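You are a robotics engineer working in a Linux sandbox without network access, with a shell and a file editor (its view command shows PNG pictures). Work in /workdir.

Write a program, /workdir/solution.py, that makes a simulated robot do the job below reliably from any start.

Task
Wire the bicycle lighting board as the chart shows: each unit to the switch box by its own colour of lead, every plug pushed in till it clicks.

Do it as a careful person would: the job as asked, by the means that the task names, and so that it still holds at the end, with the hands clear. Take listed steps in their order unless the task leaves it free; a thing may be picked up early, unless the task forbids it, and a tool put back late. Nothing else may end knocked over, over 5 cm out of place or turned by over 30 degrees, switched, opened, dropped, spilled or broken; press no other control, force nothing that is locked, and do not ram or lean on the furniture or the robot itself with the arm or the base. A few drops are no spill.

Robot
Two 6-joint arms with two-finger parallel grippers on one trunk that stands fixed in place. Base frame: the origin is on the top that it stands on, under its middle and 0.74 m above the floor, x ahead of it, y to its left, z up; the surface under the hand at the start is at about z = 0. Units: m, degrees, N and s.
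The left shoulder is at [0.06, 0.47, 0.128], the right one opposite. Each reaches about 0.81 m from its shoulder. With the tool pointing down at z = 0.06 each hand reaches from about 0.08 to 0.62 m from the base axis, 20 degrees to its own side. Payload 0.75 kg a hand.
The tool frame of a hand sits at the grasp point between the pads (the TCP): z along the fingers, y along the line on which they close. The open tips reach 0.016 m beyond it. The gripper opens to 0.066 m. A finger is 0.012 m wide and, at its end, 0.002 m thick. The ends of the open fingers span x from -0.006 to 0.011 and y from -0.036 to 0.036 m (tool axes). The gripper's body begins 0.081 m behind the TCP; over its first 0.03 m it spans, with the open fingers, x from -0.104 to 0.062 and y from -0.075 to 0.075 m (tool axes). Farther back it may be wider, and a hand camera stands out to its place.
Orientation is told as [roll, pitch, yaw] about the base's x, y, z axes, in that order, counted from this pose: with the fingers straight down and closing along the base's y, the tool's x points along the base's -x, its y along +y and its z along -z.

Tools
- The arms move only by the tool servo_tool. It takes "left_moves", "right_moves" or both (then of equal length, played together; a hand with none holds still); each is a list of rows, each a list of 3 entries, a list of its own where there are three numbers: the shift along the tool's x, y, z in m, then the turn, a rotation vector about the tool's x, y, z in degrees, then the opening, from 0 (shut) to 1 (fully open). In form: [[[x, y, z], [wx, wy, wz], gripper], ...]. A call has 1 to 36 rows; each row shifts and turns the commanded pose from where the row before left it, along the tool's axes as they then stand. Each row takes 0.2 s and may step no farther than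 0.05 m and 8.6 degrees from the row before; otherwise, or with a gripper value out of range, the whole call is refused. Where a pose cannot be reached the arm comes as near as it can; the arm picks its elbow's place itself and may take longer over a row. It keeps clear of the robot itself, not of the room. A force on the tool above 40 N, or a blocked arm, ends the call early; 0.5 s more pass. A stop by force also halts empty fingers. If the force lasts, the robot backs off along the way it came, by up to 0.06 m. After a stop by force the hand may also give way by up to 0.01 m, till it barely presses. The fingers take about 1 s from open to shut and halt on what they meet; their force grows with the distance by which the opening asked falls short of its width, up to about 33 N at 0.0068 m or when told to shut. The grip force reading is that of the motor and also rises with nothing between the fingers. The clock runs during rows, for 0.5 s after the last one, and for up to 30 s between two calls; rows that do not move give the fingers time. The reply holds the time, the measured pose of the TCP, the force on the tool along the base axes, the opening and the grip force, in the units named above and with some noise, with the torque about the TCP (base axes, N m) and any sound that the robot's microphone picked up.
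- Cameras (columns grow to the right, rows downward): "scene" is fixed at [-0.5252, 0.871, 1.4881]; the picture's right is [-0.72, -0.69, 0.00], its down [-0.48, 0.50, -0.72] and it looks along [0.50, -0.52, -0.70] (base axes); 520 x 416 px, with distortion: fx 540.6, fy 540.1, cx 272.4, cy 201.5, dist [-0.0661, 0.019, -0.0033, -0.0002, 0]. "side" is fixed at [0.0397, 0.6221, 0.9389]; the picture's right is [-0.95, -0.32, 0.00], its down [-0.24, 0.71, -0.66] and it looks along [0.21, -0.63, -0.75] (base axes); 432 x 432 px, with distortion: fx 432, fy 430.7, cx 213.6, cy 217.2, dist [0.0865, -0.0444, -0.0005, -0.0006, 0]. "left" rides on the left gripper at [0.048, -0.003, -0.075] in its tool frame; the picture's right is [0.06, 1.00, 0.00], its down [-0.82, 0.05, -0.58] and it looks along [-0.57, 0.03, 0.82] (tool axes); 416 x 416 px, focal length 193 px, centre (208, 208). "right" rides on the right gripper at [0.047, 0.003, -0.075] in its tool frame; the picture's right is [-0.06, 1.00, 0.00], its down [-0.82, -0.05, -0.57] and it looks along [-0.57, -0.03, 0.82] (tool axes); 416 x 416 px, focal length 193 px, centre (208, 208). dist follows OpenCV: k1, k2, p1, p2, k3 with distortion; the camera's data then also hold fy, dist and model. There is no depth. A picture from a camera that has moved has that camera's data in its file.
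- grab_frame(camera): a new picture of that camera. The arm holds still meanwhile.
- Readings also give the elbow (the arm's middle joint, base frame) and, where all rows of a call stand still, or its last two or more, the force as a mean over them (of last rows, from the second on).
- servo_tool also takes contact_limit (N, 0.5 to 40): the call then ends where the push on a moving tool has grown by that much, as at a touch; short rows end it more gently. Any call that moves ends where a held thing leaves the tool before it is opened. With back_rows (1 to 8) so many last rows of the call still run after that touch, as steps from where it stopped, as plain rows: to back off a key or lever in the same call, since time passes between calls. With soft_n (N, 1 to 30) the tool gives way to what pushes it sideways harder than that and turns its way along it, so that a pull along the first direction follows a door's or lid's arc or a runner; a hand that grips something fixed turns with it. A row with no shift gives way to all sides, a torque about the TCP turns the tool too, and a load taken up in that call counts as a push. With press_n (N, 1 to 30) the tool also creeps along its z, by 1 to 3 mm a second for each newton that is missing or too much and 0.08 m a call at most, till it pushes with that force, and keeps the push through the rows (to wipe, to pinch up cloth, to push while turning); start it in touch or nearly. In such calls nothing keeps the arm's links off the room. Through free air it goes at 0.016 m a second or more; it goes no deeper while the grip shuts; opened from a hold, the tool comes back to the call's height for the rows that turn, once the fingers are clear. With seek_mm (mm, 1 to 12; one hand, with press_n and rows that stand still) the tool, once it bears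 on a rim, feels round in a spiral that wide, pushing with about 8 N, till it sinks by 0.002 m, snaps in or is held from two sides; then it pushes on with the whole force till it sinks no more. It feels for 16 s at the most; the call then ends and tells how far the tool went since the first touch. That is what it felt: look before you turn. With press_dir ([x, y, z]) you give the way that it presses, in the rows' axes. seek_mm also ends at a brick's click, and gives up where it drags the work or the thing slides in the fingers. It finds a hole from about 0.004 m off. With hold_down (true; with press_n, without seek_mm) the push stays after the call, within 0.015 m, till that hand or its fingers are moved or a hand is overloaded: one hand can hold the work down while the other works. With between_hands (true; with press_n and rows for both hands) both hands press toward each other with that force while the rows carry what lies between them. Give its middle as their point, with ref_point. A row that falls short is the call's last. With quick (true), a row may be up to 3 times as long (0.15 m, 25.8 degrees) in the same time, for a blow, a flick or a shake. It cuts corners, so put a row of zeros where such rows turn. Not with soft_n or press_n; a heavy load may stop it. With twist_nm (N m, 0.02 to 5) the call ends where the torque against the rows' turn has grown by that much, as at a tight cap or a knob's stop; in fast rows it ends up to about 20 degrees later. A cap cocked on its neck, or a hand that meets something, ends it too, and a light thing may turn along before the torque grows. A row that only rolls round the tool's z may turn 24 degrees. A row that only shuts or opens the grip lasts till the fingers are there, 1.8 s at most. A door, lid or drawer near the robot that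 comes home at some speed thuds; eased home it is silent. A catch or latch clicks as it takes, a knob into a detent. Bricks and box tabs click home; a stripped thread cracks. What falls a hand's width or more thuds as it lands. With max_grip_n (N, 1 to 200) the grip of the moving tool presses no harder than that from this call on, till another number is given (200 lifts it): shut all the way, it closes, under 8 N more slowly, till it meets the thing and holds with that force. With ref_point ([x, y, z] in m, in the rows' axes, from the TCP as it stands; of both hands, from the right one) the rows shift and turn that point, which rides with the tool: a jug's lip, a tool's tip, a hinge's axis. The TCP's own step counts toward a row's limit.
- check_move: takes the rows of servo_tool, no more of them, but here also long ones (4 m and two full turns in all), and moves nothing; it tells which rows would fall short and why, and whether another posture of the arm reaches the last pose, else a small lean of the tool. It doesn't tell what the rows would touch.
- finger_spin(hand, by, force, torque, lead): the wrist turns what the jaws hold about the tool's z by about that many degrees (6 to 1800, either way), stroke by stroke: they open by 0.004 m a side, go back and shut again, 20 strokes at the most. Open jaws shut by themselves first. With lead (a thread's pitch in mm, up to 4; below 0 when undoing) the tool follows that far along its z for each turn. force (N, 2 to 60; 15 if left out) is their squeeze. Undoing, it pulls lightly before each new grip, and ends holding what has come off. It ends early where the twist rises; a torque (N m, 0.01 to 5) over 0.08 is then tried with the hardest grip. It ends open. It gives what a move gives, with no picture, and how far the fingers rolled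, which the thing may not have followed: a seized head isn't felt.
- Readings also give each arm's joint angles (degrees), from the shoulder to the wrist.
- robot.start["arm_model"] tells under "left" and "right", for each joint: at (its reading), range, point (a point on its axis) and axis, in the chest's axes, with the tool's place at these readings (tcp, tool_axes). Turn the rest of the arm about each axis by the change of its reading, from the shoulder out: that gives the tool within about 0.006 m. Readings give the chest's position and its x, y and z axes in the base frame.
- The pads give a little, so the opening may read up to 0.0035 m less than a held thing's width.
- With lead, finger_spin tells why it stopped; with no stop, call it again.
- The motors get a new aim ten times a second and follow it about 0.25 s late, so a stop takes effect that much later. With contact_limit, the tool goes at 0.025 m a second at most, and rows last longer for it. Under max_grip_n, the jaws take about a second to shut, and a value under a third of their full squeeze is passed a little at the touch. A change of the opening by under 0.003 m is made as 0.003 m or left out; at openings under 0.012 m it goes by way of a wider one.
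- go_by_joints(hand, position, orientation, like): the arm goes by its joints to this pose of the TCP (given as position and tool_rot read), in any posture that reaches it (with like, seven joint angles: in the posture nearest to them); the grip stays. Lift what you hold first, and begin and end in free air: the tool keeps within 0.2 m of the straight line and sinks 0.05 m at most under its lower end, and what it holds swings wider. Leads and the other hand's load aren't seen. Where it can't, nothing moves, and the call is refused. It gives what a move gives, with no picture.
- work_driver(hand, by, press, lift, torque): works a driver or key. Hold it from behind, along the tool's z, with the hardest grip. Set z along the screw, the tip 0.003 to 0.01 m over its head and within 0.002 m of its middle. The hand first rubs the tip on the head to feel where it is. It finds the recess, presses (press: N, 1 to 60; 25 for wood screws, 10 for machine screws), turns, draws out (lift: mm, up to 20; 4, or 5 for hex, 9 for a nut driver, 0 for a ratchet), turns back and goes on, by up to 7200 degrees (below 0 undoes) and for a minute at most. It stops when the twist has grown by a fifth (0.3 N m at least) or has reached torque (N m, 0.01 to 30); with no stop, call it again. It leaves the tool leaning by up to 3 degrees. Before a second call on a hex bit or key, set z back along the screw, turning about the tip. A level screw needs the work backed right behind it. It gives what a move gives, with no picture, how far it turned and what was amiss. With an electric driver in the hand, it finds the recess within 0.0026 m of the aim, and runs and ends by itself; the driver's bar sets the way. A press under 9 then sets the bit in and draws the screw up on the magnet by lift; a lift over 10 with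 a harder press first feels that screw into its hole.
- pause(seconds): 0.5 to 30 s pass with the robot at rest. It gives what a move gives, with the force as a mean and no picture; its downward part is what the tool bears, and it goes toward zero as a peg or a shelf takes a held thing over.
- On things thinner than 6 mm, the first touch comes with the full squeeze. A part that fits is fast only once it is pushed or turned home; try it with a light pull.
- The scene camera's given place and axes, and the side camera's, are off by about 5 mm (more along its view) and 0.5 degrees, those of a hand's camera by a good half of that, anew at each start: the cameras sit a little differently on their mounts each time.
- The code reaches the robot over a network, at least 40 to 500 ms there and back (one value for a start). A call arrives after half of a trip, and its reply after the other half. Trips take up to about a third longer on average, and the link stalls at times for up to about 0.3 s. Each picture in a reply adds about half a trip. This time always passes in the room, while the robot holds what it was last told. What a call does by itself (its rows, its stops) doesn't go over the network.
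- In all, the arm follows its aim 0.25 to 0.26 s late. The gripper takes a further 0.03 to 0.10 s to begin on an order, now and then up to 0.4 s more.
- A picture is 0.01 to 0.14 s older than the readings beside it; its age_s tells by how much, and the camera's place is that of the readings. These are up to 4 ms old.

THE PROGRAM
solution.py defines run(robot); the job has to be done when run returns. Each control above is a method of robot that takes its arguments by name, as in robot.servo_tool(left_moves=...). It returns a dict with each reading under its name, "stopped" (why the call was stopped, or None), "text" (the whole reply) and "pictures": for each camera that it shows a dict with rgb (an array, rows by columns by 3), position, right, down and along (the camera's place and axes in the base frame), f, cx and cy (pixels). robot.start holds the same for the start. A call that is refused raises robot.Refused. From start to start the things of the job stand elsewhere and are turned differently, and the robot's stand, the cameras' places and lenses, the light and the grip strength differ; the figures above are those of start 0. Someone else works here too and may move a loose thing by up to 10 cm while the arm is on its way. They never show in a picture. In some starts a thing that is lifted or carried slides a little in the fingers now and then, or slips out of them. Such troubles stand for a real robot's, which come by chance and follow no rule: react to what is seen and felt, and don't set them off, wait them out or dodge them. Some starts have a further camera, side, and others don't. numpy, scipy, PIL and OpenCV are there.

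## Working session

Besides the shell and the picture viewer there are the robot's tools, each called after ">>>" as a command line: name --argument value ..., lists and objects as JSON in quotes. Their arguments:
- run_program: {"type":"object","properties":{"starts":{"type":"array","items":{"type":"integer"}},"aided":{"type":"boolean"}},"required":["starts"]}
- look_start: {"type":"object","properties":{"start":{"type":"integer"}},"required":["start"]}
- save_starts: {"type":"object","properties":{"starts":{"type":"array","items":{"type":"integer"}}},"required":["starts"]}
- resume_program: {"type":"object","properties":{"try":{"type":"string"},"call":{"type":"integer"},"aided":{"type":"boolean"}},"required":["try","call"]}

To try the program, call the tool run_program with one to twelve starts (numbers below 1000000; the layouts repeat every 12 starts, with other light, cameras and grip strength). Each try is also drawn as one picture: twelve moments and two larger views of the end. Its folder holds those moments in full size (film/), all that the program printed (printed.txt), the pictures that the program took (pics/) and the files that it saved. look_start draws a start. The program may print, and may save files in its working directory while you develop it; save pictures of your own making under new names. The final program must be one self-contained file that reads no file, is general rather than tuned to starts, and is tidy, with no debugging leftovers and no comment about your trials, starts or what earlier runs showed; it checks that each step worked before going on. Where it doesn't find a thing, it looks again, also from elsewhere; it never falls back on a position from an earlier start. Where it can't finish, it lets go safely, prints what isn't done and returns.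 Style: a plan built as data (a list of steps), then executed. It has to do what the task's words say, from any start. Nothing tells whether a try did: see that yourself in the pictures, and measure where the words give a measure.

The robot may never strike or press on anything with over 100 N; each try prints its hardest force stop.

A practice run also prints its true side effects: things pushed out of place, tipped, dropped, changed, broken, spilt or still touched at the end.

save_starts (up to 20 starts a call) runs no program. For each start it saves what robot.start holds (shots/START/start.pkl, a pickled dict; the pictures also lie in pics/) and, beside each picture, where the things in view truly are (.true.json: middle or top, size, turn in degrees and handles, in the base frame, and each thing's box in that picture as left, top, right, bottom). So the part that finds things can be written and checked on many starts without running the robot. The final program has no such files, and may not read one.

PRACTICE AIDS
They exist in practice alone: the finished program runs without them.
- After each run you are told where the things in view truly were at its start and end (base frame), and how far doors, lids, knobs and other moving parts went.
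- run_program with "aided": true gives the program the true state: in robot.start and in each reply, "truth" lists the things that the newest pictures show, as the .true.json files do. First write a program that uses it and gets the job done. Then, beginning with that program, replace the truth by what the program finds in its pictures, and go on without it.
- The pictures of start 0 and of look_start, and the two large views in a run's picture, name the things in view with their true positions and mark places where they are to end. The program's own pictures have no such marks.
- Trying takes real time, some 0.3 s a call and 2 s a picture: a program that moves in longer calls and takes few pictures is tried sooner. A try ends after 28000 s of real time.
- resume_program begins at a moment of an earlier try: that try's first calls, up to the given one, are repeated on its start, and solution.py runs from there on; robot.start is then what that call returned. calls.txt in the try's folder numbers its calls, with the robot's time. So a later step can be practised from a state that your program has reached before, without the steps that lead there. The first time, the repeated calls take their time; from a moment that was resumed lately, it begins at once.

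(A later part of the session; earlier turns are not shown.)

```bash
cd /workdir && sed -n 1,480p solution.py
```

```text
"""Wires the bicycle lighting board with the right arm, guided by the camera on that hand.

The arm and its camera are first calibrated on the board's face, and the colours of the leads are read from the chart.
The table is then mapped from above, and a plan is drawn up: for each lead, move aside what is in its way, then push its
two plugs in till they click. When a step goes wrong, the hand is emptied, the table is mapped again and the rest is
planned anew.

Lengths are in metres and angles in radians, unless a name or a comment says otherwise.
"""

from collections import Counter
from itertools import combinations, permutations

import cv2
import numpy as np
from scipy.ndimage import maximum_filter1d
from scipy.spatial import cKDTree
from scipy.spatial.transform import Rotation

# ---------------------------------------------------------------------------------------------------------------------
# The shapes of the things
# ---------------------------------------------------------------------------------------------------------------------

# Board frame: origin on the table under the middle socket, x into the board's face, y to the left, z up.
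AHEAD, LEFT, UP = np.eye(3)
SOCKETS = {"DYNAMO": 0.215, "BATTERY": 0.140, "DYN": 0.072, "BATT": 0.036, "HEAD": 0.0, "TAIL": -0.036,
           "HORN": -0.072, "HEADLAMP": -0.145, "TAIL LAMP": -0.220, "HORN UNIT": -0.290}
SOCKET_Z, RING_R, HOLE_R = 0.045, 0.0085, 0.0033
PANEL_Y, PANEL_Z = 0.095, (0.0082, 0.0842)
# Boxes (low corner, high corner) round the board, its units and the chart behind it.
OBSTACLES = np.array([[[0, -0.329, 0], [0.08, 0.259, 0.089]], [[0, -0.32, 0], [0.06, -0.195, 0.15]],
                      [[0, -0.18, 0], [0.07, -0.11, 0.165]], [[0, -0.09, 0], [0.07, 0.09, 0.11]],
                      [[0, 0.11, 0], [0.07, 0.17, 0.13]], [[0.015, 0.195, 0], [0.05, 0.235, 0.175]],
                      [[0.13, -0.4, 0], [0.3, 0.4, 0.5]]])

# A plug is a barrel with a pin before it and a neck behind it. Its pose is the barrel's middle, its yaw and its rise.
BARREL_R, BARREL_HALF, PLUG_HALF, PIN_LENGTH = 0.006, 0.013, 0.023, 0.010
HALF_TURN = np.array([0, 0, 0, np.pi, 0])
# SPAN is how far one end of a cord may be taken from the other before it drags that one along.
CORD_R, CORD_LENGTH, SPAN = 0.002, 0.37, 0.285


class Trouble(Exception):
    """A step did not work out."""


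def socket_point(name):
    return np.array([0, SOCKETS[name], SOCKET_Z])


def axis_of(plugs):
    """Unit vectors along plugs, toward their pins."""
    yaw, rise = plugs[..., 3], plugs[..., 4]
    return np.stack([np.cos(yaw) * np.cos(rise), np.sin(yaw) * np.cos(rise), np.sin(rise)], -1)


# ---------------------------------------------------------------------------------------------------------------------
# Geometry
# ---------------------------------------------------------------------------------------------------------------------

DOWN = np.diag([-1.0, 1.0, -1.0])
# The six joints that move, among the seven that the robot tells.
JOINTS = [0, 1, 3, 4, 5, 6]


def turn(vector):
    return cv2.Rodrigues(np.asarray(vector, float))[0]


def turn_of(matrix):
    return Rotation.from_matrix(matrix).as_rotvec()


def orthonormal(matrix):
    u, _, v = np.linalg.svd(matrix)
    return u @ v


def heading(yaw):
    return np.array([np.cos(yaw), np.sin(yaw), 0.0])


def wrap(angle):
    return (angle + np.pi) % (2 * np.pi) - np.pi


def apart(one, other):
    """The distance on the table between two points or plugs."""
    return np.linalg.norm(one[..., :2] - other[..., :2], axis=-1)


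def attitude(yaw, tilt, roll=0.0):
    """Tool axes that face along yaw, the fingers tilted forward from straight down, rolled about the facing."""
    return turn([0, 0, yaw]) @ turn([roll, 0, 0]) @ turn([0, -tilt, 0]) @ DOWN


def angles_of(rot):
    """The yaw, tilt and roll for which attitude gives these tool axes."""
    return np.array([np.arctan2(-rot[0, 1], rot[1, 1]), np.arctan2(-rot[2, 0], -rot[2, 2]), np.arcsin(rot[2, 1])])


def pose_of(x, y, z, yaw=0, tilt=0, roll=0):
    """A tool pose from its place and its angles in degrees."""
    return np.array([x, y, z], float), attitude(*np.radians([yaw, tilt, roll]))


class Chain:
    """Kinematics of one arm in the base frame."""

    def __init__(self, start, hand):
        model, chest = start["arm_model"][hand], np.array(start["chest position"])
        self.zero = np.radians(model["at"])[JOINTS]
        self.limits = np.radians(model["range"])[JOINTS]
        self.points = np.array(model["point"])[JOINTS] + chest
        self.axes = np.array(model["axis"])[JOINTS]
        self.axes /= np.linalg.norm(self.axes, axis=1, keepdims=True)
        self.tcp = np.array(model["tcp"]) + chest
        self.tool = orthonormal(np.array(model["tool_axes"]).T)

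    def links(self, q):
        """The tool's position and axes at these joint angles, and each joint's axis and a point on it."""
        rot, shift, axes, points = np.eye(3), np.zeros(3), [], []
        for axis, point, angle in zip(self.axes, self.points, q - self.zero):
            axes.append(rot @ axis)
            points.append(rot @ point + shift)
            step = turn(axis * angle)
            shift = shift + rot @ (point - step @ point)
            rot = rot @ step
        return rot @ self.tcp + shift, rot @ self.tool, np.array(axes), np.array(points)

    def forward(self, q):
        return self.links(q)[:2]

    def inverse(self, position, rot, q):
        """Joint angles near q for this pose, or None."""
        for _ in range(40):
            p, r, axes, points = self.links(q)
            error = np.r_[position - p, 0.2 * turn_of(rot @ r.T)]
            if np.abs(error).max() < 1e-6:
                return q
            jac = np.r_[np.cross(axes, p - points).T, 0.2 * axes.T]
            step = np.linalg.solve(jac.T @ jac + 1e-6 * np.eye(6), jac.T @ error)
            q = q + step * min(1.0, 0.4 / np.abs(step).max())
        return None


class Camera:
    """A pinhole camera with its picture; rot holds its right, down and viewing axes as columns."""

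    def __init__(self, rgb, position, rot, focal, centre):
        self.rgb, self.position, self.rot, self.focal, self.centre = rgb, position, rot, focal, centre

    @classmethod
    def of(cls, data):
        axes = orthonormal(np.stack([data["right"], data["down"], data["along"]], 1))
        return cls(data["rgb"], np.array(data["position"]), axes, data["f"], np.array([data["cx"], data["cy"]]) - 0.5)

    def within(self, origin, axes):
        """The same camera told in another frame."""
        return Camera(self.rgb, axes.T @ (self.position - origin), axes.T @ self.rot, self.focal, self.centre)

    def project(self, points):
        local = (points - self.position) @ self.rot
        depth = local[..., 2:]
        return np.where(depth > 0.01, local[..., :2] / np.maximum(depth, 0.01) * self.focal + self.centre, -1e4)

    def ray(self, pixels):
        flat = (np.asarray(pixels, float) - self.centre) / self.focal
        return np.concatenate([flat, np.ones_like(flat[..., :1])], -1) @ self.rot.T

    def on_table(self, pixels):
        ray = self.ray(pixels)
        return self.position - ray * (self.position[2] / ray[..., 2:])

    def sees(self, points, margin=2):
        pixels = self.project(points)
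        return ((pixels >= margin) & (pixels <= self.rgb.shape[0] - 1 - margin)).all(-1)

    def sample(self, image, points):
        """Bilinear values of an image at the places where an array of points shows."""
        pixels = self.project(points)
        grid = pixels.reshape(-1, pixels.shape[-2], 2).astype(np.float32)
        values = cv2.remap(image, grid[..., 0], grid[..., 1], cv2.INTER_LINEAR, borderMode=cv2.BORDER_REPLICATE)
        return values.reshape(pixels.shape[:-1] + image.shape[2:])

    def pixel_size(self, point):
        return ((point - self.position) @ self.rot[:, 2]) / self.focal

    def grey(self):
        return self.rgb.astype(np.float32).mean(-1)


# ---------------------------------------------------------------------------------------------------------------------
# Seeing the board and the chart
# ---------------------------------------------------------------------------------------------------------------------

# The chart leans behind the board. Each of its rows joins a unit to a socket of the switch box by a coloured bar.
CHART_ROWS = [("DYNAMO", "DYN"), ("BATTERY", "BATT"), ("HEADLAMP", "HEAD"), ("TAIL LAMP", "TAIL"),
              ("HORN UNIT", "HORN")]
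# The colours of the bars relative to the chart's paper.
INKS = {"black": (0.3, 0.3, 0.3), "red": (0.72, 0.32, 0.31), "yellow": (0.95, 0.85, 0.43), "blue": (0.3, 0.4, 0.6),
        "white": (0.88, 0.88, 0.88)}


def peak(scores):
    """Best value of a score map and its place (row, column) to a fraction of a cell."""
    at = np.array(np.unravel_index(scores.argmax(), scores.shape))
    place = at.astype(float)
    for axis, step in enumerate(np.eye(scores.ndim, dtype=int)):
        if 0 < at[axis] < scores.shape[axis] - 1:
            low, mid, high = (scores[tuple(at + k * step)] for k in (-1, 0, 1))
            place[axis] += 0.5 * (low - high) / min(low - 2 * mid + high, -1e-9)
    return float(scores.max()), place


def face_grid(ys, zs):
    y, z = np.meshgrid(ys, zs)
    return np.stack([np.zeros_like(y), y, z], -1)


def face_shade(points):
    """How bright the board's face is painted at these points."""
    y, z = points[..., 1], points[..., 2]
    shade = np.where((abs(y) < PANEL_Y) & (z > PANEL_Z[0]) & (z < PANEL_Z[1]), 0.28, 1.0)
    off = np.hypot(abs(y[..., None] - np.array(list(SOCKETS.values()))).min(-1), z - SOCKET_Z)
    return np.where(off < HOLE_R, 0.18, np.where(off < RING_R, 0.72, shade)).astype(np.float32)


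def search_face(camera):
    """The origin and yaw of the board's face at which its row of sockets fits a picture best."""
    cell, grey = 0.002, np.log(camera.grey() + 10)

    def detail(image):
        return cv2.GaussianBlur(image, (0, 0), 0.8) - cv2.GaussianBlur(image, (0, 0), 4.0)

    ys, zs = np.arange(-0.17, 0.1701, cell), np.arange(0.030, 0.0561, cell)
    model = detail(np.log(face_shade(face_grid(ys, np.arange(0.0, 0.087, cell)))))[15:15 + len(zs)]
    wide = face_grid(np.arange(-0.42, 0.42, cell), np.arange(-0.02, 0.106, cell))
    best = (-1.0, None, None)
    for yaw in np.radians(np.arange(-20, 21, 2)):
        rot = turn([0, 0, yaw])
        for ahead in np.arange(0.12, 0.42, 0.008):
            origin = np.r_[camera.position[:2], 0.0] + ahead * heading(yaw)
            face = detail(camera.sample(grey, wide @ rot.T + origin))
            score, at = peak(cv2.matchTemplate(face, model, cv2.TM_CCOEFF_NORMED))
            if score > best[0]:
                shift = wide[0, 0] + [0, at[1] * cell - ys[0], at[0] * cell - zs[0]]
                best = (score, origin + rot @ shift, yaw)
    return best[1:]


def find_ring(camera, grey, y, reach):
    """Pixel of the socket within reach of y on the face, or None."""
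    cell, half, centre = 0.0005, 24, np.array([0.0, y, SOCKET_Z])
    blur = camera.pixel_size(centre) / cell
    view = centre - camera.position
    slant = view[0] / np.linalg.norm(view)
    if not 0 < blur < 4.5 or slant < 0.4 or not camera.sees(centre, 8):
        return None
    span = int(reach / cell)
    steps = np.arange(-half - span, half + span + 1) * cell
    grid = face_grid(y + steps, SOCKET_Z + steps)
    model = cv2.GaussianBlur(face_shade(grid), (0, 0), 0.8 * blur, sigmaY=0.8 * blur / slant ** 0.5)
    score, at = peak(cv2.matchTemplate(camera.sample(grey, grid), model[span:-span, span:-span], cv2.TM_CCOEFF_NORMED))
    if score < 0.8 or min(at) < 1 or max(at) > 2 * span - 1:
        return None
    return camera.project(centre + [0, (at[1] - span) * cell, (at[0] - span) * cell])


def find_panel_edge(camera, grey, point, outward):
    """Pixel where the dark panel's edge crosses the line through point, or None."""
    if not 0 < camera.pixel_size(point) < 0.0016 or not camera.sees(point, 8):
        return None
    across, along = np.arange(-0.0045, 0.00451, 0.00025), np.linspace(-0.003, 0.003, 5)
    strips = camera.sample(grey, point + across[:, None] * outward + along[:, None, None] * np.cross(AHEAD, outward))
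    profile = strips.mean(0)
    dark, light = profile[:5].mean(), profile[-8:].max()
    if not 2.2 * dark < light < 6 * dark or strips.std(0).max() > 0.1 * (light - dark):
        return None
    rise = np.flatnonzero(profile > (dark + light) / 2)[0]
    if not 6 < rise < len(across) - 6:
        return None
    at = np.interp((dark + light) / 2, profile[rise - 1:rise + 1], across[rise - 1:rise + 1])
    return camera.project(point + at * outward)


def board_marks(camera, rough):
    """Marks of the face in a picture, as rows of: point on the face, pixel, and weighted way in which it counts."""
    grey, marks = camera.grey(), []
    for y in SOCKETS.values():
        pixel = find_ring(camera, grey, y, 0.014 if rough else 0.005)
        if pixel is not None:
            marks += [[0, y, SOCKET_Z, *pixel, 1, 0], [0, y, SOCKET_Z, *pixel, 0, 1]]
    for z, outward in () if rough else zip(PANEL_Z, (-UP, UP)):
        for point in (np.array([0, y, z]) for y in (-0.08, -0.055, 0.055, 0.08)):
            pixel = find_panel_edge(camera, grey, point, outward)
            if pixel is not None:
                du, dv = camera.project(point + 0.005 * LEFT) - camera.project(point)
                marks.append([*point, *pixel, *(0.6 * np.array([-dv, du]) / np.hypot(du, dv))])
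    return np.array(marks).reshape(-1, 7)


class Calibration:
    """Joint offsets, camera mount and board pose that best explain all pictures of the board from one hand."""

    # How far each unknown may be off: six joints, the camera's shift and turn, the board's place and turn.
    SPREAD = np.r_[np.radians([0.001, 0.7, 0.7, 3, 3, 2]), [0.003, 0.003, 0.004], np.radians([0.3] * 3),
                   0.1, 0.1, 0.004, np.radians([0.4, 0.4, 20])]

    def __init__(self, chain, mounted):
        self.chain, self.mounted = chain, mounted
        self.begin(np.zeros(3), 0.0)

    def begin(self, origin, yaw):
        """Starts afresh from a guess of the board's place."""
        self.prior = np.r_[np.zeros(12), origin[:2], 0, 0, 0, yaw]
        self.values, self.shots = self.prior.copy(), []

    def to_board(self, position, rot, values=None):
        values = self.values if values is None else values
        back = turn(values[15:]).T
        return back @ (position - values[12:15]), back @ rot

    def to_base(self, position, rot):
        forth = turn(self.values[15:])
        return forth @ position + self.values[12:15], forth @ rot

    def tool(self, q):
        """The true tool pose in the board frame at these joint readings."""
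        return self.to_board(*self.chain.forward(q + self.values[:6]))

    def joints(self, position, rot, near):
        """The joint readings at which the tool truly has this pose, or None."""
        q = self.chain.inverse(*self.to_base(position, rot), near + self.values[:6])
        return None if q is None else q - self.values[:6]

    def camera(self, q, rgb=None, values=None):
        """The true camera in the board frame at these joint readings."""
        values, mounted = self.values if values is None else values, self.mounted
        position, rot = self.chain.forward(q + values[:6])
        axes = rot @ mounted.rot
        position = position + rot @ mounted.position + axes @ values[6:9]
        return Camera(rgb, *self.to_board(position, axes @ turn(values[9:12]), values), mounted.focal, mounted.centre)

    def misses(self, values):
        """How many pixels each mark would lie from where it was seen."""
        misses = [(self.camera(q, None, values).project(marks[:, :3]) - marks[:, 3:5]) * marks[:, 5:]
                  for q, marks in self.shots]
        return np.concatenate(misses).sum(1)

    def sockets_seen(self):
        return len({y for _, marks in self.shots for _, y, z in marks[:, :3] if z == SOCKET_Z})

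    def fit(self, tolerances):
        """Robust least squares; returns the median miss in pixels."""
        for tolerance in tolerances:
            miss = self.misses(self.values)
            weight = 1 / (0.3 * np.sqrt(1 + (miss / tolerance) ** 2))
            changes = np.stack([self.misses(self.values + 1e-6 * unit) - miss for unit in np.eye(len(self.values))], 1)
            jac = changes * 1e6 * weight[:, None]
            slope = jac.T @ (miss * weight) + (self.values - self.prior) / self.SPREAD ** 2
            self.values -= np.linalg.solve(jac.T @ jac + np.diag(self.SPREAD ** -2), slope)
        return np.median(abs(self.misses(self.values)))

    def learn(self, q, camera):
        """Takes in what a picture shows of the board."""
        marks = board_marks(camera, rough=len(self.shots) < 4)
        if len(marks) >= 4:
            self.shots.append((q, marks))
            self.fit([8, 3, 1, 0.5] if len(self.shots) < 8 else [0.5])


def chart_wiring(camera):
    """The two sockets for each colour of lead as the chart shows them, or None if its bars are not plain to see."""
    y, z = np.meshgrid(np.arange(-0.10, 0.03, 0.002), np.arange(0.386, 0.17, -0.001))
    strip = camera.sample(camera.rgb.astype(np.float32), np.stack([0.085 + 0.3 * z, y, z], -1))
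    lines, pitch = np.percentile(cv2.blur(strip, (1, 3)), 70, axis=1), 42
    lines /= maximum_filter1d(lines, pitch, axis=0) + 1
    bars = min((lines[first::pitch][:len(CHART_ROWS)] for first in range(pitch)), key=np.sum)
    gaps = {order: np.linalg.norm(bars - [INKS[colour] for colour in order], axis=1) for order in permutations(INKS)}
    colours = min(gaps, key=lambda order: gaps[order].sum())
    return dict(zip(colours, CHART_ROWS)) if gaps[colours].max() < 0.38 else None


# ---------------------------------------------------------------------------------------------------------------------
# Seeing the leads
# ---------------------------------------------------------------------------------------------------------------------

# Colours relative to the table top beside them, with the range of shading in which each is met.
TINTS = {"black": ((0.37, 0.33, 0.31), 0.2, 1.25), "red": ((1.42, 0.45, 0.38), 0.55, 1.15),
         "yellow": ((1.84, 1.30, 0.37), 0.55, 1.15), "blue": ((0.39, 0.51, 0.79), 0.55, 1.25),
         "white": ((1.95, 1.60, 1.36), 0.72, 1.25), "table": ((1.0, 1.0, 1.0), 0.66, 1.12)}
COLOURS = [name for name in TINTS if name != "table"]
# The open fingers show below this row of the hand camera's picture.
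TIP_ROW = 155


def in_view(camera, points, margin):
    """Whether points show in the part of the picture that the fingers leave free."""
    return camera.sees(points, margin) & (camera.project(points)[..., 1] < TIP_ROW - margin)


def table_colour(camera, rgb):
    """The colour that the bare table would have at each pixel."""
    rows, columns = np.mgrid[:rgb.shape[0], :rgb.shape[1]]
    pixels = np.stack([columns, rows], -1)[:TIP_ROW:3, ::3].reshape(-1, 2)
    x, y, _ = camera.on_table(pixels).T
    bare = (camera.ray(pixels)[:, 2] < 0) & (abs(x + 0.185) < 0.175) & (abs(y + 0.03) < 0.33)
    pixels = pixels[bare] if bare.sum() > 200 else pixels

    def terms(u, v):
        u, v = 2 * u / rgb.shape[1] - 1, 2 * v / rgb.shape[0] - 0.4
        return np.stack([np.ones_like(u), u, v, u * u, u * v, v * v], -1)

    values, basis = np.log(rgb[pixels[:, 1], pixels[:, 0]] + 1), terms(*pixels.T)
    fitted = np.median(values, 0)
    for tolerance in (0.2, 0.12, 0.08, 0.06):
        weight = 1 / (1 + (np.linalg.norm(values - fitted, axis=1, keepdims=True) / tolerance) ** 2) ** 2
        factors = np.linalg.solve(basis.T @ (basis * weight) + np.diag([0, 1, 1, 3, 3, 3]), basis.T @ (values * weight))
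        fitted = basis @ factors
    return np.exp(np.clip(terms(columns, rows) @ factors, fitted.min(0), fitted.max(0))).astype(np.float32)


def colour_maps(camera):
    """For each lead colour and the table, how surely each pixel shows it (0.5 on its outline)."""
    rgb = cv2.GaussianBlur(camera.rgb.astype(np.float32), (0, 0), 0.6)
    ratio, gaps = rgb / table_colour(camera, rgb), []
    for tint, darkest, brightest in TINTS.values():
        tint = np.array(tint, np.float32)
        shade = np.clip(ratio @ tint / (tint @ tint), darkest, brightest)
        gaps.append(np.linalg.norm(ratio - shade[..., None] * tint, axis=-1) + 0.01)
    rivals = [np.min(gaps[:k] + gaps[k + 1:], 0) for k in range(len(gaps))]
    return {name: rival / (rival + gap) for name, gap, rival in zip(TINTS, gaps, rivals)}


def outline_samples(shoulder_weight):
    """Rows of: place along the plug, across it and up its rim, the outward way along and across, and weight."""
    rows = []
    for side in (-1, 1):
        rows += [(s, side * BARREL_R, 0, 0, side, 1.0) for s in np.linspace(-0.011, 0.011, 6)]
        rows += [(s, side * r, 0, 0, side, 0.7) for s, r in ((-0.0175, 0.0034), (-0.0205, 0.0029))]
        rows += [(BARREL_HALF, side * w, np.sqrt(BARREL_R ** 2 - w ** 2), 1, 0, 1.6) for w in (0.0012, 0.003, 0.0043)]
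        rows.append((-BARREL_HALF, side * 0.005, -0.0033, -1, 0.5 * side, shoulder_weight))
    return np.array(rows)


OUTLINE = outline_samples(1.0)
REAR_OUTLINE = outline_samples(2.5)[OUTLINE[:, 0] < 0]


def plug_fit(camera, sure, poses, samples=OUTLINE):
    """How well plugs at these poses fill their outlines in a colour map and stay within them; 1 is perfect."""
    centre, axis = poses[:, None, :3], axis_of(poses)[:, None]
    along, across, up, out_along, out_across, weight = samples.T[:, :, None]
    view = centre + along * axis - camera.position
    distance = np.linalg.norm(view, axis=-1, keepdims=True)
    side = np.cross(axis, view / distance)
    sine = np.maximum(np.linalg.norm(side, axis=-1, keepdims=True), 0.2)
    side /= sine
    rim = np.cross(axis, side) * np.sign((view * axis).sum(-1, keepdims=True))
    edge = centre + along * axis + across * side + up * rim
    outward = (out_along * axis / sine + out_across * side) * np.clip(distance / camera.focal, 0.0006, 0.0014)
    inside = np.mean([camera.sample(sure, edge - k * outward) for k in (0.5, 1.2, 2.0)], 0)
    outside = np.mean([camera.sample(sure, edge + k * outward) for k in (0.5, 1.2, 2.0)], 0)
    return (inside - outside) @ weight[:, 0] / weight.sum()


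def refine_plug(camera, sure, start, spread, rounds=7):
    """The pose near start at which a plug fits a colour map best, and its score; samples ever closer round the best."""
    random, best, spread = np.random.default_rng(0), np.array(start, float), np.array(spread, float)
    for _ in range(rounds):
        poses = best + random.normal(size=(150, len(best))) * spread
        poses[0] = best
        elite = poses[np.argsort(-plug_fit(camera, sure, poses))[:15]]
        best, spread = elite.mean(0), 0.25 * spread + 0.9 * elite.std(0)
    return best, float(plug_fit(camera, sure, best[None])[0])


def thick_spots(camera, sure):
    """Points in front of the board where something of one colour lies that is about as thick as a plug."""
```

```bash
cd /workdir && awk '$1>=355 && $1<=470' runs/030_start24117/log.txt | cut -c1-200 | head -120
```

```text
(no output)
```

View /workdir/runs/030_start24117/film.png

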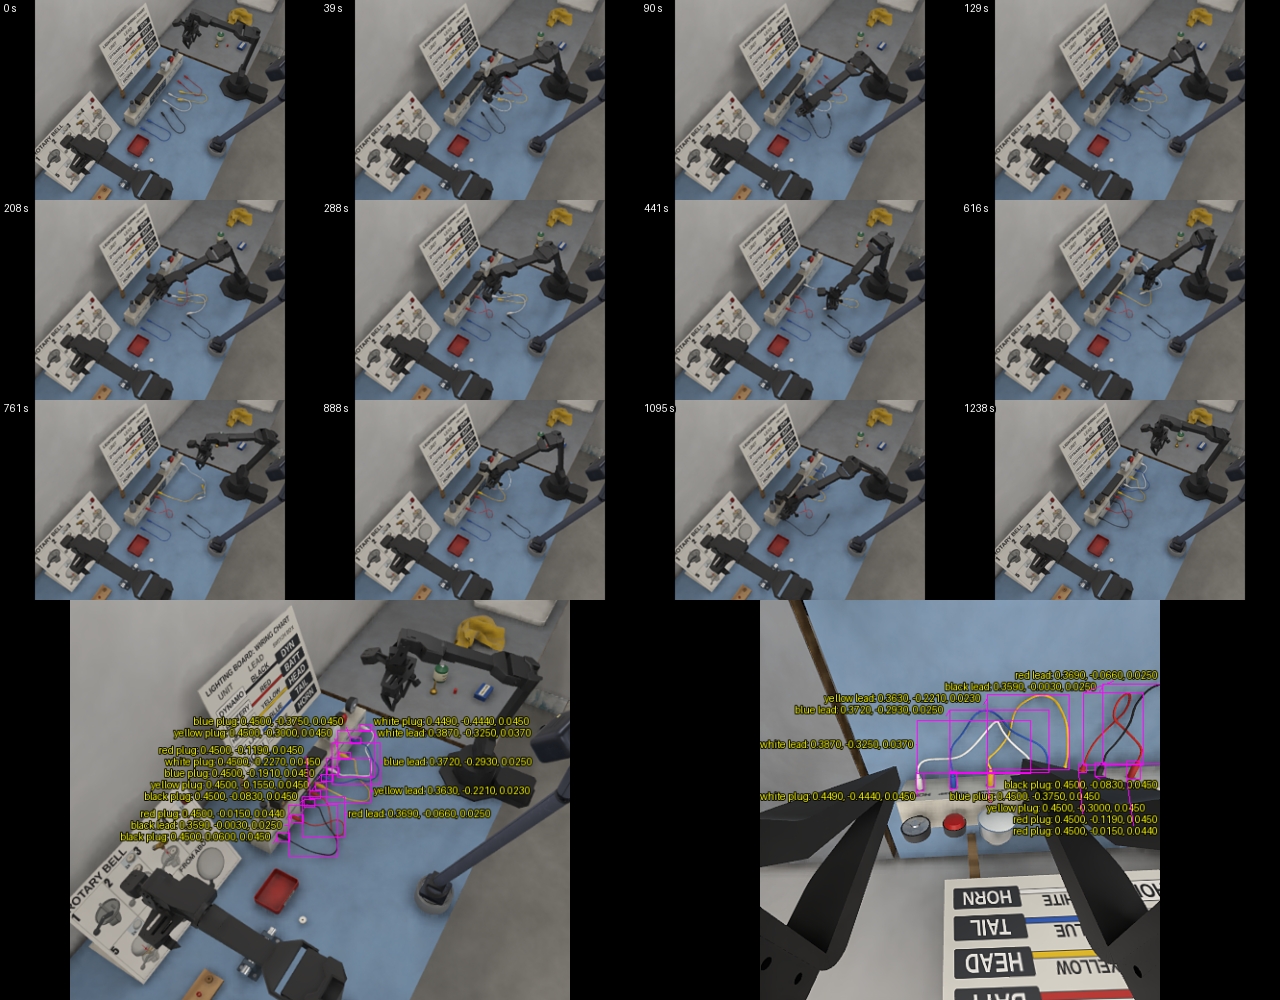

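```bash
cd /workdir && sed -n 480,960p solution.py
```

```text
    """Points in front of the board where something of one colour lies that is about as thick as a plug."""
    cell = 0.002
    x, y = np.meshgrid(np.arange(-0.40, -0.004, cell), np.arange(-0.40, 0.31, cell), indexing="ij")
    points = np.stack([x, y, np.full_like(x, BARREL_R)], -1)
    shown = camera.sees(points, 4) & in_view(camera, points, 0)
    coloured = ((camera.sample(sure, points) > 0.5) & shown).astype(np.uint8)
    bulky = cv2.dilate(cv2.erode(coloured, np.ones((13, 13))), np.ones((21, 21)))
    blobs = cv2.GaussianBlur((coloured > bulky).astype(np.float32), (0, 0), 0.004 / cell)
    spots = []
    while len(spots) < 12 and blobs.max() >= 0.55:
        at = np.unravel_index(blobs.argmax(), blobs.shape)
        blobs[np.hypot(x - x[at], y - y[at]) < 0.018] = 0
        spots.append(points[at])
    return spots


def lying_plugs(camera, sure, seated):
    """Poses of the plugs of one colour that lie on the table, without those that sit in the sockets named."""
    found = []
    for spot in thick_spots(camera, sure):
        starts = np.array([[*(spot + along * heading(yaw)), yaw, 0] for yaw in np.radians(np.arange(0, 360, 10))
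                           for along in (-0.006, -0.003, 0, 0.003, 0.006)])
        first = starts[plug_fit(camera, sure, starts).argmax()]
        fits = [refine_plug(camera, sure, start, [0.002, 0.002, 0, 0.1, 0]) for start in (first, first + HALF_TURN)]
        plug, score = max(fits, key=lambda fit: fit[1])
        ends = plug[:3] + np.outer([-PLUG_HALF, PLUG_HALF - 0.005], axis_of(plug))
        if score > 0.42 and camera.sees(ends).all() and all(apart(plug, other) > 0.009 for other in found):
            plug[3] = wrap(plug[3])
            found.append(plug)
    pixels = [camera.project(socket_point(name) - BARREL_HALF * AHEAD) for name in seated]
    return [plug for plug in found if all(np.linalg.norm(camera.project(plug[:3]) - pixel) > 12 for pixel in pixels)]


def seat_gap(camera, colour, name):
    """How far the plug in a socket stands off the face, and how well a plug fits the picture there."""
    grids = np.meshgrid(np.arange(-0.004, 0.0111, 0.0005), np.arange(-0.003, 0.0031, 0.0005))
    gaps, sides = (grid.ravel() for grid in grids)
    centres = socket_point(name) + np.outer(-BARREL_HALF - gaps, AHEAD) + np.outer(sides, LEFT)
    scores = plug_fit(camera, colour_maps(camera)[colour], np.c_[centres, np.zeros((len(gaps), 2))], REAR_OUTLINE)
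    return gaps[scores.argmax()], scores.max()


class Ground:
    """What was last seen on the table in front of the board: the colour of each cell and the loose plugs."""

    CELL, CORNER, SHAPE = 0.001, np.array([-0.40, -0.40]), (394, 695)

    def __init__(self):
        x, y = np.indices(self.SHAPE) * self.CELL + self.CORNER[:, None, None]
        self.points = np.stack([x, y, np.full_like(x, CORD_R)], -1)
        self.shade = {colour: np.zeros(self.SHAPE, np.float32) for colour in COLOURS}
        self.plugs = {colour: [] for colour in COLOURS}
        self.usable = np.pad(np.ones(np.subtract(self.SHAPE, 2), bool), 1)

    def leave_out(self, centre, radius):
        self.usable &= apart(self.points, centre) > radius

    def cells(self, points):
        index = np.round((points[..., :2] - self.CORNER) / self.CELL).astype(int)
        return tuple(np.moveaxis(np.clip(index, 0, np.array(self.SHAPE) - 1), -1, 0))

    def update(self, camera, filled):
        """Takes in a picture from above; filled tells the colour of the plug in each socket that has one."""
        maps = colour_maps(camera)
        shown = in_view(camera, self.points, 2) & self.usable
        for colour in COLOURS:
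            self.shade[colour][shown] = camera.sample(maps[colour], self.points)[shown]
            found = lying_plugs(camera, maps[colour], [name for name in filled if filled[name] == colour])
            found = [plug for plug in found if self.usable[self.cells(plug)] and in_view(camera, plug[:3], 10)]
            unseen = [plug for plug in self.plugs[colour]
                      if not in_view(camera, plug[:3], 22) and all(apart(plug, new) > 0.012 for new in found)]
            self.plugs[colour] = found + unseen

    def taken(self, but=None):
        """The cells that leads cover, leaving one colour out of account."""
        return np.any([self.shade[colour] > 0.5 for colour in COLOURS if colour != but], axis=0)

    def clutter(self, plug, along, across):
        """The number of cells that leads cover in a box beside a plug."""
        along, across = np.meshgrid(np.arange(*along, self.CELL), np.arange(*across, self.CELL), indexing="ij")
        box = plug[:3] + along[..., None] * heading(plug[3]) + across[..., None] * heading(plug[3] + np.pi / 2)
        return int(self.taken()[self.cells(box)].sum())

    def room(self, but=None):
        """How far each cell is from the nearest lead or from the robot's feet."""
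        free = (self.usable & ~self.taken(but)).astype(np.uint8)
        return cv2.distanceTransform(free, cv2.DIST_L2, 5) * self.CELL

    def pieces(self, colour, least):
        """Labels of the connected stretches of one colour that cover at least so many cells."""
        _, labels, stats, _ = cv2.connectedComponentsWithStats((self.shade[colour] > 0.49).astype(np.uint8))
        return labels * (stats[labels, cv2.CC_STAT_AREA] >= least)

    def far_end(self, colour, anchors):
        """The point of a lead that lies farthest from its seated plug, or from the board if it has none."""
        cord = self.points[self.pieces(colour, 150) > 0]
        if not len(cord):
            raise Trouble(f"the {colour} lead is not in sight")
        return cord[(apart(cord, anchors[0]) if anchors else -cord[:, 0]).argmax()]

    def stretches(self, colour, near):
        """Poses of straight stretches of a cord with room beside them, the nearest to a point first."""
        cord = self.points[self.pieces(colour, 150) > 0]
        cost = np.linalg.norm(cord - near, axis=1) + 5 * np.maximum(0.02 - self.room(colour)[self.cells(cord)], 0)
        for point in cord[np.argsort(cost)[::25]]:
            close = cord[apart(cord, point) < 0.016, :2]
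            _, spread, axes = np.linalg.svd(close - close.mean(0), full_matrices=False)
            if len(close) > 60 and spread[1] < 0.28 * spread[0]:
                dx, dy = axes[0] * np.sign(axes[0, 0])
                yield np.r_[close.mean(0), BARREL_R, np.arctan2(dy, dx), 0]

    def crossings(self):
        """Where one lead hides a stretch of another, as (upper colour, lower colour, point)."""
        solid, found = {colour: self.pieces(colour, 300) > 0 for colour in COLOURS}, []
        for lower in COLOURS:
            labels = self.pieces(lower, 50)
            for one, other in combinations([np.argwhere(labels == n) for n in np.unique(labels)[1:]], 2):
                gaps, nearest = cKDTree(one).query(other)
                line = np.linspace(one[nearest[gaps.argmin()]], other[gaps.argmin()], 15).round().astype(int)
                found += [(upper, lower, self.CORNER + line[7] * self.CELL) for upper in COLOURS
                          if upper != lower and gaps.min() < 50 and solid[upper][tuple(line.T)].mean() > 0.35]
        return found


# ---------------------------------------------------------------------------------------------------------------------
# Moving the arm
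# ---------------------------------------------------------------------------------------------------------------------

OPEN, PICK_OPENING, TRAVEL_Z, MAX_ROWS = 0.066, 0.021, 0.085, 36
# The joints are soft (N m a radian), and the arm counts as blocked where one is bent by more than STALL.
STIFFNESS, STALL = np.array([80, 300, 300, 75, 150, 25.0]), np.radians(7)
# Tool frame: the point that bears a plug's push, and points on the finger tips and on the gripper's body.
GRIP = np.array([0, 0, 0.0125])
TIPS = np.array([(x, side * (PICK_OPENING / 2 + 0.003), 0.016) for x in (-0.006, 0.006) for side in (-1, 1)])
BODY = np.array([(x, y, z) for x in (-0.035, 0.015, 0.062) for y in np.linspace(-0.075, 0.075, 5)
                 for z in (-0.072, -0.11)]
                + [(x, y, -0.103) for x in (-0.104, -0.07) for y in np.linspace(-0.06, 0.06, 5)])


def is_clear(position, rot, margin=0.006):
    """Whether the gripper keeps off the board and what stands on and behind it."""

    def gap(hull):
        points = (position + hull @ rot.T)[:, None]
        outside = np.maximum(np.maximum(OBSTACLES[:, 0] - points, points - OBSTACLES[:, 1]), 0)
        return np.linalg.norm(outside, axis=-1).min()

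    return gap(TIPS) > 0.002 and gap(BODY) > margin


def spares(position, rot, points):
    """Whether the opened fingers keep off plugs at these points as they come down to this pose."""
    x, y, z = np.moveaxis((points[:, None] - position - np.outer([0, 0.02, 0.04], UP)) @ rot, -1, 0)
    back = 0.016 - z
    between = (abs(y) < PICK_OPENING / 2 + 0.009 + 0.4 * back) & (abs(x - 0.1 * back) < 0.015 + 0.2 * back)
    return not (between & (back > -0.007)).any()


class Hand:
    """One arm with its camera, moved in the board frame.

    q holds the joint readings, lead how far the motors' aim is ahead of them, and slack the part of the lead that
    only makes up for friction.
    """

    def __init__(self, robot, name):
        self.robot, self.name, self.chain = robot, name, Chain(robot.start, name)
        self.opening, self.lead, self.slack, self.heard = OPEN, np.zeros(6), np.zeros(6), set()
        self.read(robot.start)
        mounted = Camera.of(robot.start["pictures"][name]).within(*self.chain.forward(self.q))
        self.calibration = Calibration(self.chain, mounted)

    def read(self, reply):
        """Takes in the readings and the sounds of a reply."""
        self.width, self.force = reply[self.name + "_grip_width"], np.array(reply[self.name + "_wrist_force"])
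        sounds = " ".join(line for line in reply["text"].splitlines() if line.startswith("heard"))
        self.heard |= {sound for sound in ("snap", "click", "pop") if sound in sounds}
        rot = Rotation.from_euler("xyz", reply[self.name + "_tool_rot"], degrees=True).as_matrix() @ DOWN
        rough = np.radians(reply[self.name + "_joint angles"])[JOINTS]
        exact = self.chain.inverse(np.array(reply[self.name + "_position"]), rot, rough)
        self.q = rough if exact is None else exact

    def pose(self):
        return self.calibration.tool(self.q)

    def band(self, q):
        """How far the motors' aim may lead each joint before friction lets it follow."""
        reach = apart(self.chain.forward(q)[0], self.chain.points[1])
        return np.radians([0.1, 1.4 * max(reach, 0.28), 0.24, 0.12, 0.2, 0.08])

    def give(self, q, force):
        """How far the joints bend when the finger tips bear this force."""
        position, rot, axes, points = self.chain.links(q)
        return np.cross(axes, position + rot @ GRIP - points) @ force / STIFFNESS

    def strength(self):
        """The hardest push toward the board that the arm keeps up before it counts as blocked."""
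        return STALL / abs(self.give(self.q, AHEAD)).max()

    def joints_for(self, position, rot, near):
        q = self.calibration.joints(position, rot, near)
        usable = q is not None and (q > self.chain.limits[:, 0]).all() and (q < self.chain.limits[:, 1]).all()
        return q if usable else None

    def from_shoulder(self, points):
        return apart(points, self.calibration.to_board(self.chain.points[0], DOWN)[0])

    def azimuth(self, position):
        ahead = self.calibration.to_base(position, DOWN)[0] - self.chain.points[0]
        return np.arctan2(ahead[1], ahead[0])

    def reaches(self, position, rot):
        """Whether the arm takes this pose with ease and without meeting its own shoulder."""
        body = position + BODY @ rot.T
        if (self.from_shoulder(body)[body[:, 2] < 0.2] < 0.1).any():
            return False
        near = np.radians([0, 15, 90, 0, 60, 0])
        near[0] = self.azimuth(position)
        near[5] = wrap(near[0] - angles_of(rot)[0])
        q = self.joints_for(position, rot, near)
        if q is None:
            return False
        _, _, elbow, _, wrist, spin = np.degrees(q)
        return 42 < elbow < 165 and wrist > 8 and abs(spin) < 168

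    def send(self, rows):
        """Plays rows of servo_tool; returns why they were stopped, if they were."""
        try:
            reply = self.robot.servo_tool(**{self.name + "_moves": rows})
        except self.robot.Refused as refusal:
            raise Trouble(f"a move was refused: {refusal}") from refusal
        self.read(reply)
        if reply["stopped"]:
            self.lead = self.slack = np.zeros(6)
        return reply["stopped"]

    def grip(self, opening):
        self.opening, rows = opening, [[[0, 0, 0], [0, 0, 0], opening / OPEN]]
        if self.send(rows):
            self.send(rows)

    def rows_through(self, aims):
        """Rows of servo_tool that take the motors' aim through these joint angles."""
        poses = [self.chain.forward(aims[0])]
        for start, end in zip(aims, aims[1:]):
            position, rot = self.chain.forward(end)
            count = 1 + int(max(np.linalg.norm(position - poses[-1][0]) / 0.042,
                                np.linalg.norm(turn_of(poses[-1][1].T @ rot)) / np.radians(7.5)))
            poses += [self.chain.forward(start + (end - start) * (k + 1) / count) for k in range(count)]
        return [[(r0.T @ (p1 - p0)).tolist(), np.degrees(turn_of(r0.T @ r1)).tolist(), self.opening / OPEN]
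                for (p0, r0), (p1, r1) in zip(poses, poses[1:])]

    def joints_along(self, path, pace):
        """Joint readings on straight lines from here through the poses of path, no farther than pace apart."""
        (position, rot), steps = self.pose(), [self.q]
        for end, end_rot in path:
            shift, spin = end - position, turn_of(rot.T @ end_rot)
            count = max(1, int(np.ceil(max(np.linalg.norm(shift) / pace, np.linalg.norm(spin) / np.radians(5.5)))))
            for share in np.arange(1, count + 1) / count:
                steps.append(self.joints_for(position + share * shift, rot @ turn(share * spin), steps[-1]))
                if steps[-1] is None:
                    raise Trouble(f"a pose is beyond the {self.name} arm's reach")
            position, rot = end, end_rot
        return steps

    def move(self, *path, opening=None, pace=0.03, push=None, wait=0):
        """Goes through the poses of path, pressing with the force push; returns why it stopped, if it did."""
        self.opening = self.opening if opening is None else opening
        steps, slack, aims = self.joints_along(path, pace), self.slack, [self.q + self.lead]
        for before, q in zip(steps, steps[1:]):
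            slack = np.clip(slack + 2 * (q - before), -self.band(q), self.band(q))
            aims.append(q + slack + (0 if push is None else self.give(q, push)))
        rows = self.rows_through(aims + aims[-1:] * wait)
        for first in range(0, len(rows), MAX_ROWS):
            stopped = self.send(rows[first:first + MAX_ROWS])
            if stopped:
                return stopped
        self.lead, self.slack = aims[-1] - self.q, slack
        if push is None:
            band, sliding = self.band(self.q), (self.q - steps[0]) * np.sign(slack) > np.radians(0.08)
            self.lead = self.slack = np.where(sliding, np.sign(slack) * band, np.clip(self.lead, -band, band))
        elif abs(self.lead[0]) - abs(self.give(self.q, self.force)[0]) > STALL / 2:
            self.lead = self.slack = np.zeros(6)
            return "the arm gave up its push"
        return None

    def go(self, *path, **options):
        """A move through free air, which has to arrive."""
        stopped = self.move(*path, **options)
        if stopped or np.linalg.norm(self.pose()[0] - path[-1][0]) > 0.025:
            raise Trouble(stopped or "the hand fell short of its goal")

    def travel(self, position, rot, height=TRAVEL_Z, via=(), **options):
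        """Goes up to height, across by the points of via and down to a pose, swinging wide of the board if need be."""
        here, now = self.pose()
        start, end = np.r_[here, angles_of(now)], np.r_[position, angles_of(rot)]
        # Both yaws are counted within the half turn that the wrist has to either side.
        for pose, middle in ((start, self.q[0] - self.q[5]), (end, self.azimuth(position))):
            pose[3] = middle + wrap(pose[3] - middle)
        between = [np.r_[point, angles] for point, angles in zip(via, np.linspace(start[3:], end[3:], len(via)))]
        for back in (0, -0.12, -0.16):
            above = [np.r_[min(pose[0], back), pose[1], max(pose[2], height), pose[3:]] for pose in (start, end)]
            stops, path = [start, above[0], *between, above[1], end], []
            for one, other in zip(stops, stops[1:]):
                change = other - one
                count = int(np.ceil(max(np.linalg.norm(change[:3]) / 0.028, abs(change[3:]).max() / 0.085)))
                path += [(pose[:3], attitude(*pose[3:])) for pose in np.linspace(one, other, count + 1)[1:]]
            if all(is_clear(*pose, 0.002) for pose in path):
                break
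        self.go(*path, wait=2, **options)

    def lower(self, position, rot):
        """Sinks to a pose in ever smaller steps and eases off at a touch; returns how far above it the hand stays."""
        self.go((position + 0.008 * UP, rot), pace=0.012, wait=1)
        resting = self.force[2]
        for height in (0.005, 0.003, 0.0015, 0.0):
            if self.move((position + height * UP, rot), wait=1):
                break
            if self.force[2] > resting + 6:
                self.move((self.pose()[0] + 0.0008 * UP, rot), wait=1)
                break
        return self.pose()[0][2] - position[2]

    def picture(self):
        """A new picture with its camera in the board frame. The camera's place is also the arm's freshest reading."""
        camera = Camera.of(self.robot.grab_frame(camera=self.name)["pictures"][self.name])
        rot = camera.rot @ self.calibration.mounted.rot.T
        q = self.chain.inverse(camera.position - rot @ self.calibration.mounted.position, rot, self.q)
        if q is not None:
            self.q, self.lead = q, self.lead + self.q - q
        return self.calibration.camera(self.q, camera.rgb)

    def look(self):
        """A new picture that also refines the calibration."""
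        camera = self.picture()
        self.calibration.learn(self.q, camera)
        return self.calibration.camera(self.q, camera.rgb)


# ---------------------------------------------------------------------------------------------------------------------
# Choosing what to take, and in which order
# ---------------------------------------------------------------------------------------------------------------------

# Plugs that are in the way are laid behind this line.
PARK_X = -0.24


def anchor_of(name):
    """Where the cord leaves a plug that sits in this socket."""
    return socket_point(name) - (2 * PLUG_HALF - PIN_LENGTH) * AHEAD


def loop_covers(sockets, plug):
    """Whether a lead between two sockets would come to lie on or round this plug."""
    low, high = sorted(SOCKETS[name] for name in sockets)
    radius = (high - low) / 2
    straight = 2 * PLUG_HALF - PIN_LENGTH + (CORD_LENGTH - np.pi * radius) / 2
    return any(np.hypot(min(x + straight - 0.015, 0), y - low - radius) < radius + margin
               for (x, y, _), margin in ((plug[:3], 0.045), (plug[:3] + PLUG_HALF * axis_of(plug), 0.03)))


def in_the_way(colour, sockets, plugs, overlaps):
    """The loose plugs, as (colour, plug) and uppermost first, that must go before this lead can be wired."""
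    movers, visited = [], {colour}

    def uncover(lower):
        for upper in [upper for upper, under in overlaps if under == lower and upper not in visited]:
            visited.add(upper)
            uncover(upper)
            movers.extend((upper, plug) for plug in plugs[upper] if plug[0] > PARK_X + 0.025)

    uncover(colour)
    for other in plugs:
        covered = [(other, plug) for plug in plugs[other] if loop_covers(sockets, plug)]
        if covered and other not in visited:
            visited.add(other)
            uncover(other)
            movers += covered
    return movers


def dragged(plug, name):
    """Where a lying plug ends when the other end of its lead goes into this socket, and how far it is dragged."""
    pull = np.r_[anchor_of(name)[:2] - plug[:2], 0, 0, 0]
    way = max(np.linalg.norm(pull) - SPAN, 0)
    return plug + way * pull / np.linalg.norm(pull), way


def first_pair(plugs, sockets):
    """The plug to take first, its socket, and the other plug, which the cord is to leave without dragging it far."""
    plugs, sockets = sorted(plugs, key=lambda plug: plug[1]), sorted(sockets, key=SOCKETS.get)
    leftward = SOCKETS[sockets[-1]] - plugs[0][1] > plugs[-1][1] - SOCKETS[sockets[0]]
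    ahead, behind = (-1, 0) if leftward else (0, -1)
    _, way = dragged(plugs[behind], sockets[ahead])
    return plugs[ahead], sockets[ahead if way < 0.02 else behind], plugs[behind]


def effort(order, wiring, plugs, overlaps):
    """How much setting aside and dragging it takes to wire the leads in this order."""
    plugs, total = dict(plugs), 0.0
    for done, colour in enumerate(order):
        if len(plugs[colour]) == 2:
            _, name, twin = first_pair(plugs[colour], wiring[colour])
            twin, way = dragged(twin, name)
            total += 20 * way * sum(loop_covers(wiring[other], twin) for other in order[:done])
        for other, plug in in_the_way(colour, wiring[colour], plugs, overlaps):
            parked = np.array([PARK_X, max(plug[1], -0.15), BARREL_R, 0, 0])
            total += 0.15 + abs(plug[0] - parked[0]) + 4 * abs(plug[1] - parked[1])
            plugs[other] = [parked if each is plug else each for each in plugs[other]]
            overlaps = [pair for pair in overlaps if pair[0] != other]
        plugs[colour], overlaps = [], [pair for pair in overlaps if colour not in pair]
    return total


def arch(start, end, anchor):
    """Points on a way that leads round behind a seated plug, so high that the cord between the two hangs free."""
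    ends = [(apart(point, anchor), np.arctan2(point[1] - anchor[1], anchor[0] - point[0])) for point in (start, end)]
    radius, angle = np.linspace(*ends, 12)[1:].T
    height = np.sqrt(np.clip(0.265 ** 2 - radius ** 2, 0.04 ** 2, 0.17 ** 2))
    return anchor + np.c_[-radius * np.cos(angle), radius * np.sin(angle), height]


def grip_pose(plug, tilt, roll, behind=0.004):
    """The tool's pose with the finger tips round a level plug, so far behind its barrel's middle."""
    rot = attitude(plug[3], tilt, roll)
    below = BARREL_R - 0.0008 - 0.006 * (np.sin(tilt) + abs(np.sin(roll)))
    return plug[:3] - behind * heading(plug[3]) - (0.016 - below / np.cos(tilt) / np.cos(roll)) * rot[:, 2], rot


def hover_pose(position, rot):
    """The pose from which the camera has a close look at what is to be gripped."""
    return position - 0.05 * rot[:, 2] + 0.022 * heading(angles_of(rot)[0]), rot


class Hold:
    """How a plug sits in the fingers.

    centre and tip are its barrel's middle and its pin's tip in the tool frame, and tilt is the hand's tilt at which
    it is level. ahead and rise tell how far it was seen to sit forward of that place, and to point upward.
    """

    def __init__(self, colour, plug, position, rot):
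        axis = rot.T @ heading(plug[3])
        self.colour, self.tilt = colour, np.arctan2(axis[2], -axis[0])
        self.centre = rot.T @ (plug[:3] - position) * [1, 0, 1]
        self.level = attitude(0, self.tilt)
        self.tip = self.centre + PLUG_HALF * self.level[0]
        self.ahead = self.rise = np.inf


# ---------------------------------------------------------------------------------------------------------------------
# The job
# ---------------------------------------------------------------------------------------------------------------------

# Poses of the hand as x, y, z and, in degrees, yaw, tilt and roll. Those of the search are in the base frame.
SEARCH_POSES = [(0.30, -0.18, 0.2, 0, 25), (0.34, -0.14, 0.22, 0, 25), (0.24, -0.1, 0.2, 0, 25),
                (0.26, -0.3, 0.22, 10, 30)]
BOARD_POSES = [(-0.12, -0.03, 0.13, 0, 25), (-0.12, -0.2, 0.11, 20, 20, 10), (-0.12, -0.06, 0.06, 0, 35),
               (-0.12, 0.09, 0.09, -15, 15, 12), (-0.10, 0.02, 0.06, 20, 15, -10), (-0.07, -0.02, 0.045, 0, 15),
               (-0.11, -0.24, 0.06, -20, 12, -10)]
CHART_POSES = [(-0.10, -0.035, 0.2, 0, 45), (-0.06, -0.02, 0.25, 0, 55), (-0.15, 0.05, 0.22, -8, 50)]
REST_POSE = (-0.15, -0.2, 0.3)
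# Places from which the camera looks down on the table, and the one within easiest reach.
VIEWS = [(-0.095, -0.2), (-0.095, 0.1), (-0.2, 0.1), (-0.305, 0.12), (-0.305, -0.07), (-0.2, -0.18)]
EASY_VIEW, VIEW_HEIGHT = (-0.18, -0.03), 0.27
# Attitudes of the fingers for a grip, in the order in which they are preferred.
TILTS, ROLLS = np.radians([20, 27, 35, 42]), np.radians([0, 10, -10, 20, -20, 30, -30])
# Heights above a socket's middle at which the pin is aimed, one after the other.
AIM_HEIGHTS = (-0.0008, -0.0033, 0.0017)
# A push as (force in N, height of the hand): it grows, then rocks the plug down and up, and ends with the hardest.
PUSHES = ([(force, 0) for force in range(1, 20, 2)]
          + [(19, 0.001 * mm) for mm in (-1, -2, -3, -4, -2, 0, 1, 2, 3, 4, 2, 0)] + [(22, -0.001), (25, -0.001)])
CLICKS = {"snap", "click"}
# A plug is home if it has clicked and shows within SEATED_GAP of the face, or within FLUSH_GAP after the hardest push.
SEATED_GAP, FLUSH_GAP = 0.0022, 0.0012
MAX_ROUNDS, MAX_PRESSES, MAX_MOVES_ASIDE = 30, 6, 6


class Job:
    """The steps of the job, and what is known while it goes on. A step that does not work out raises Trouble."""
```

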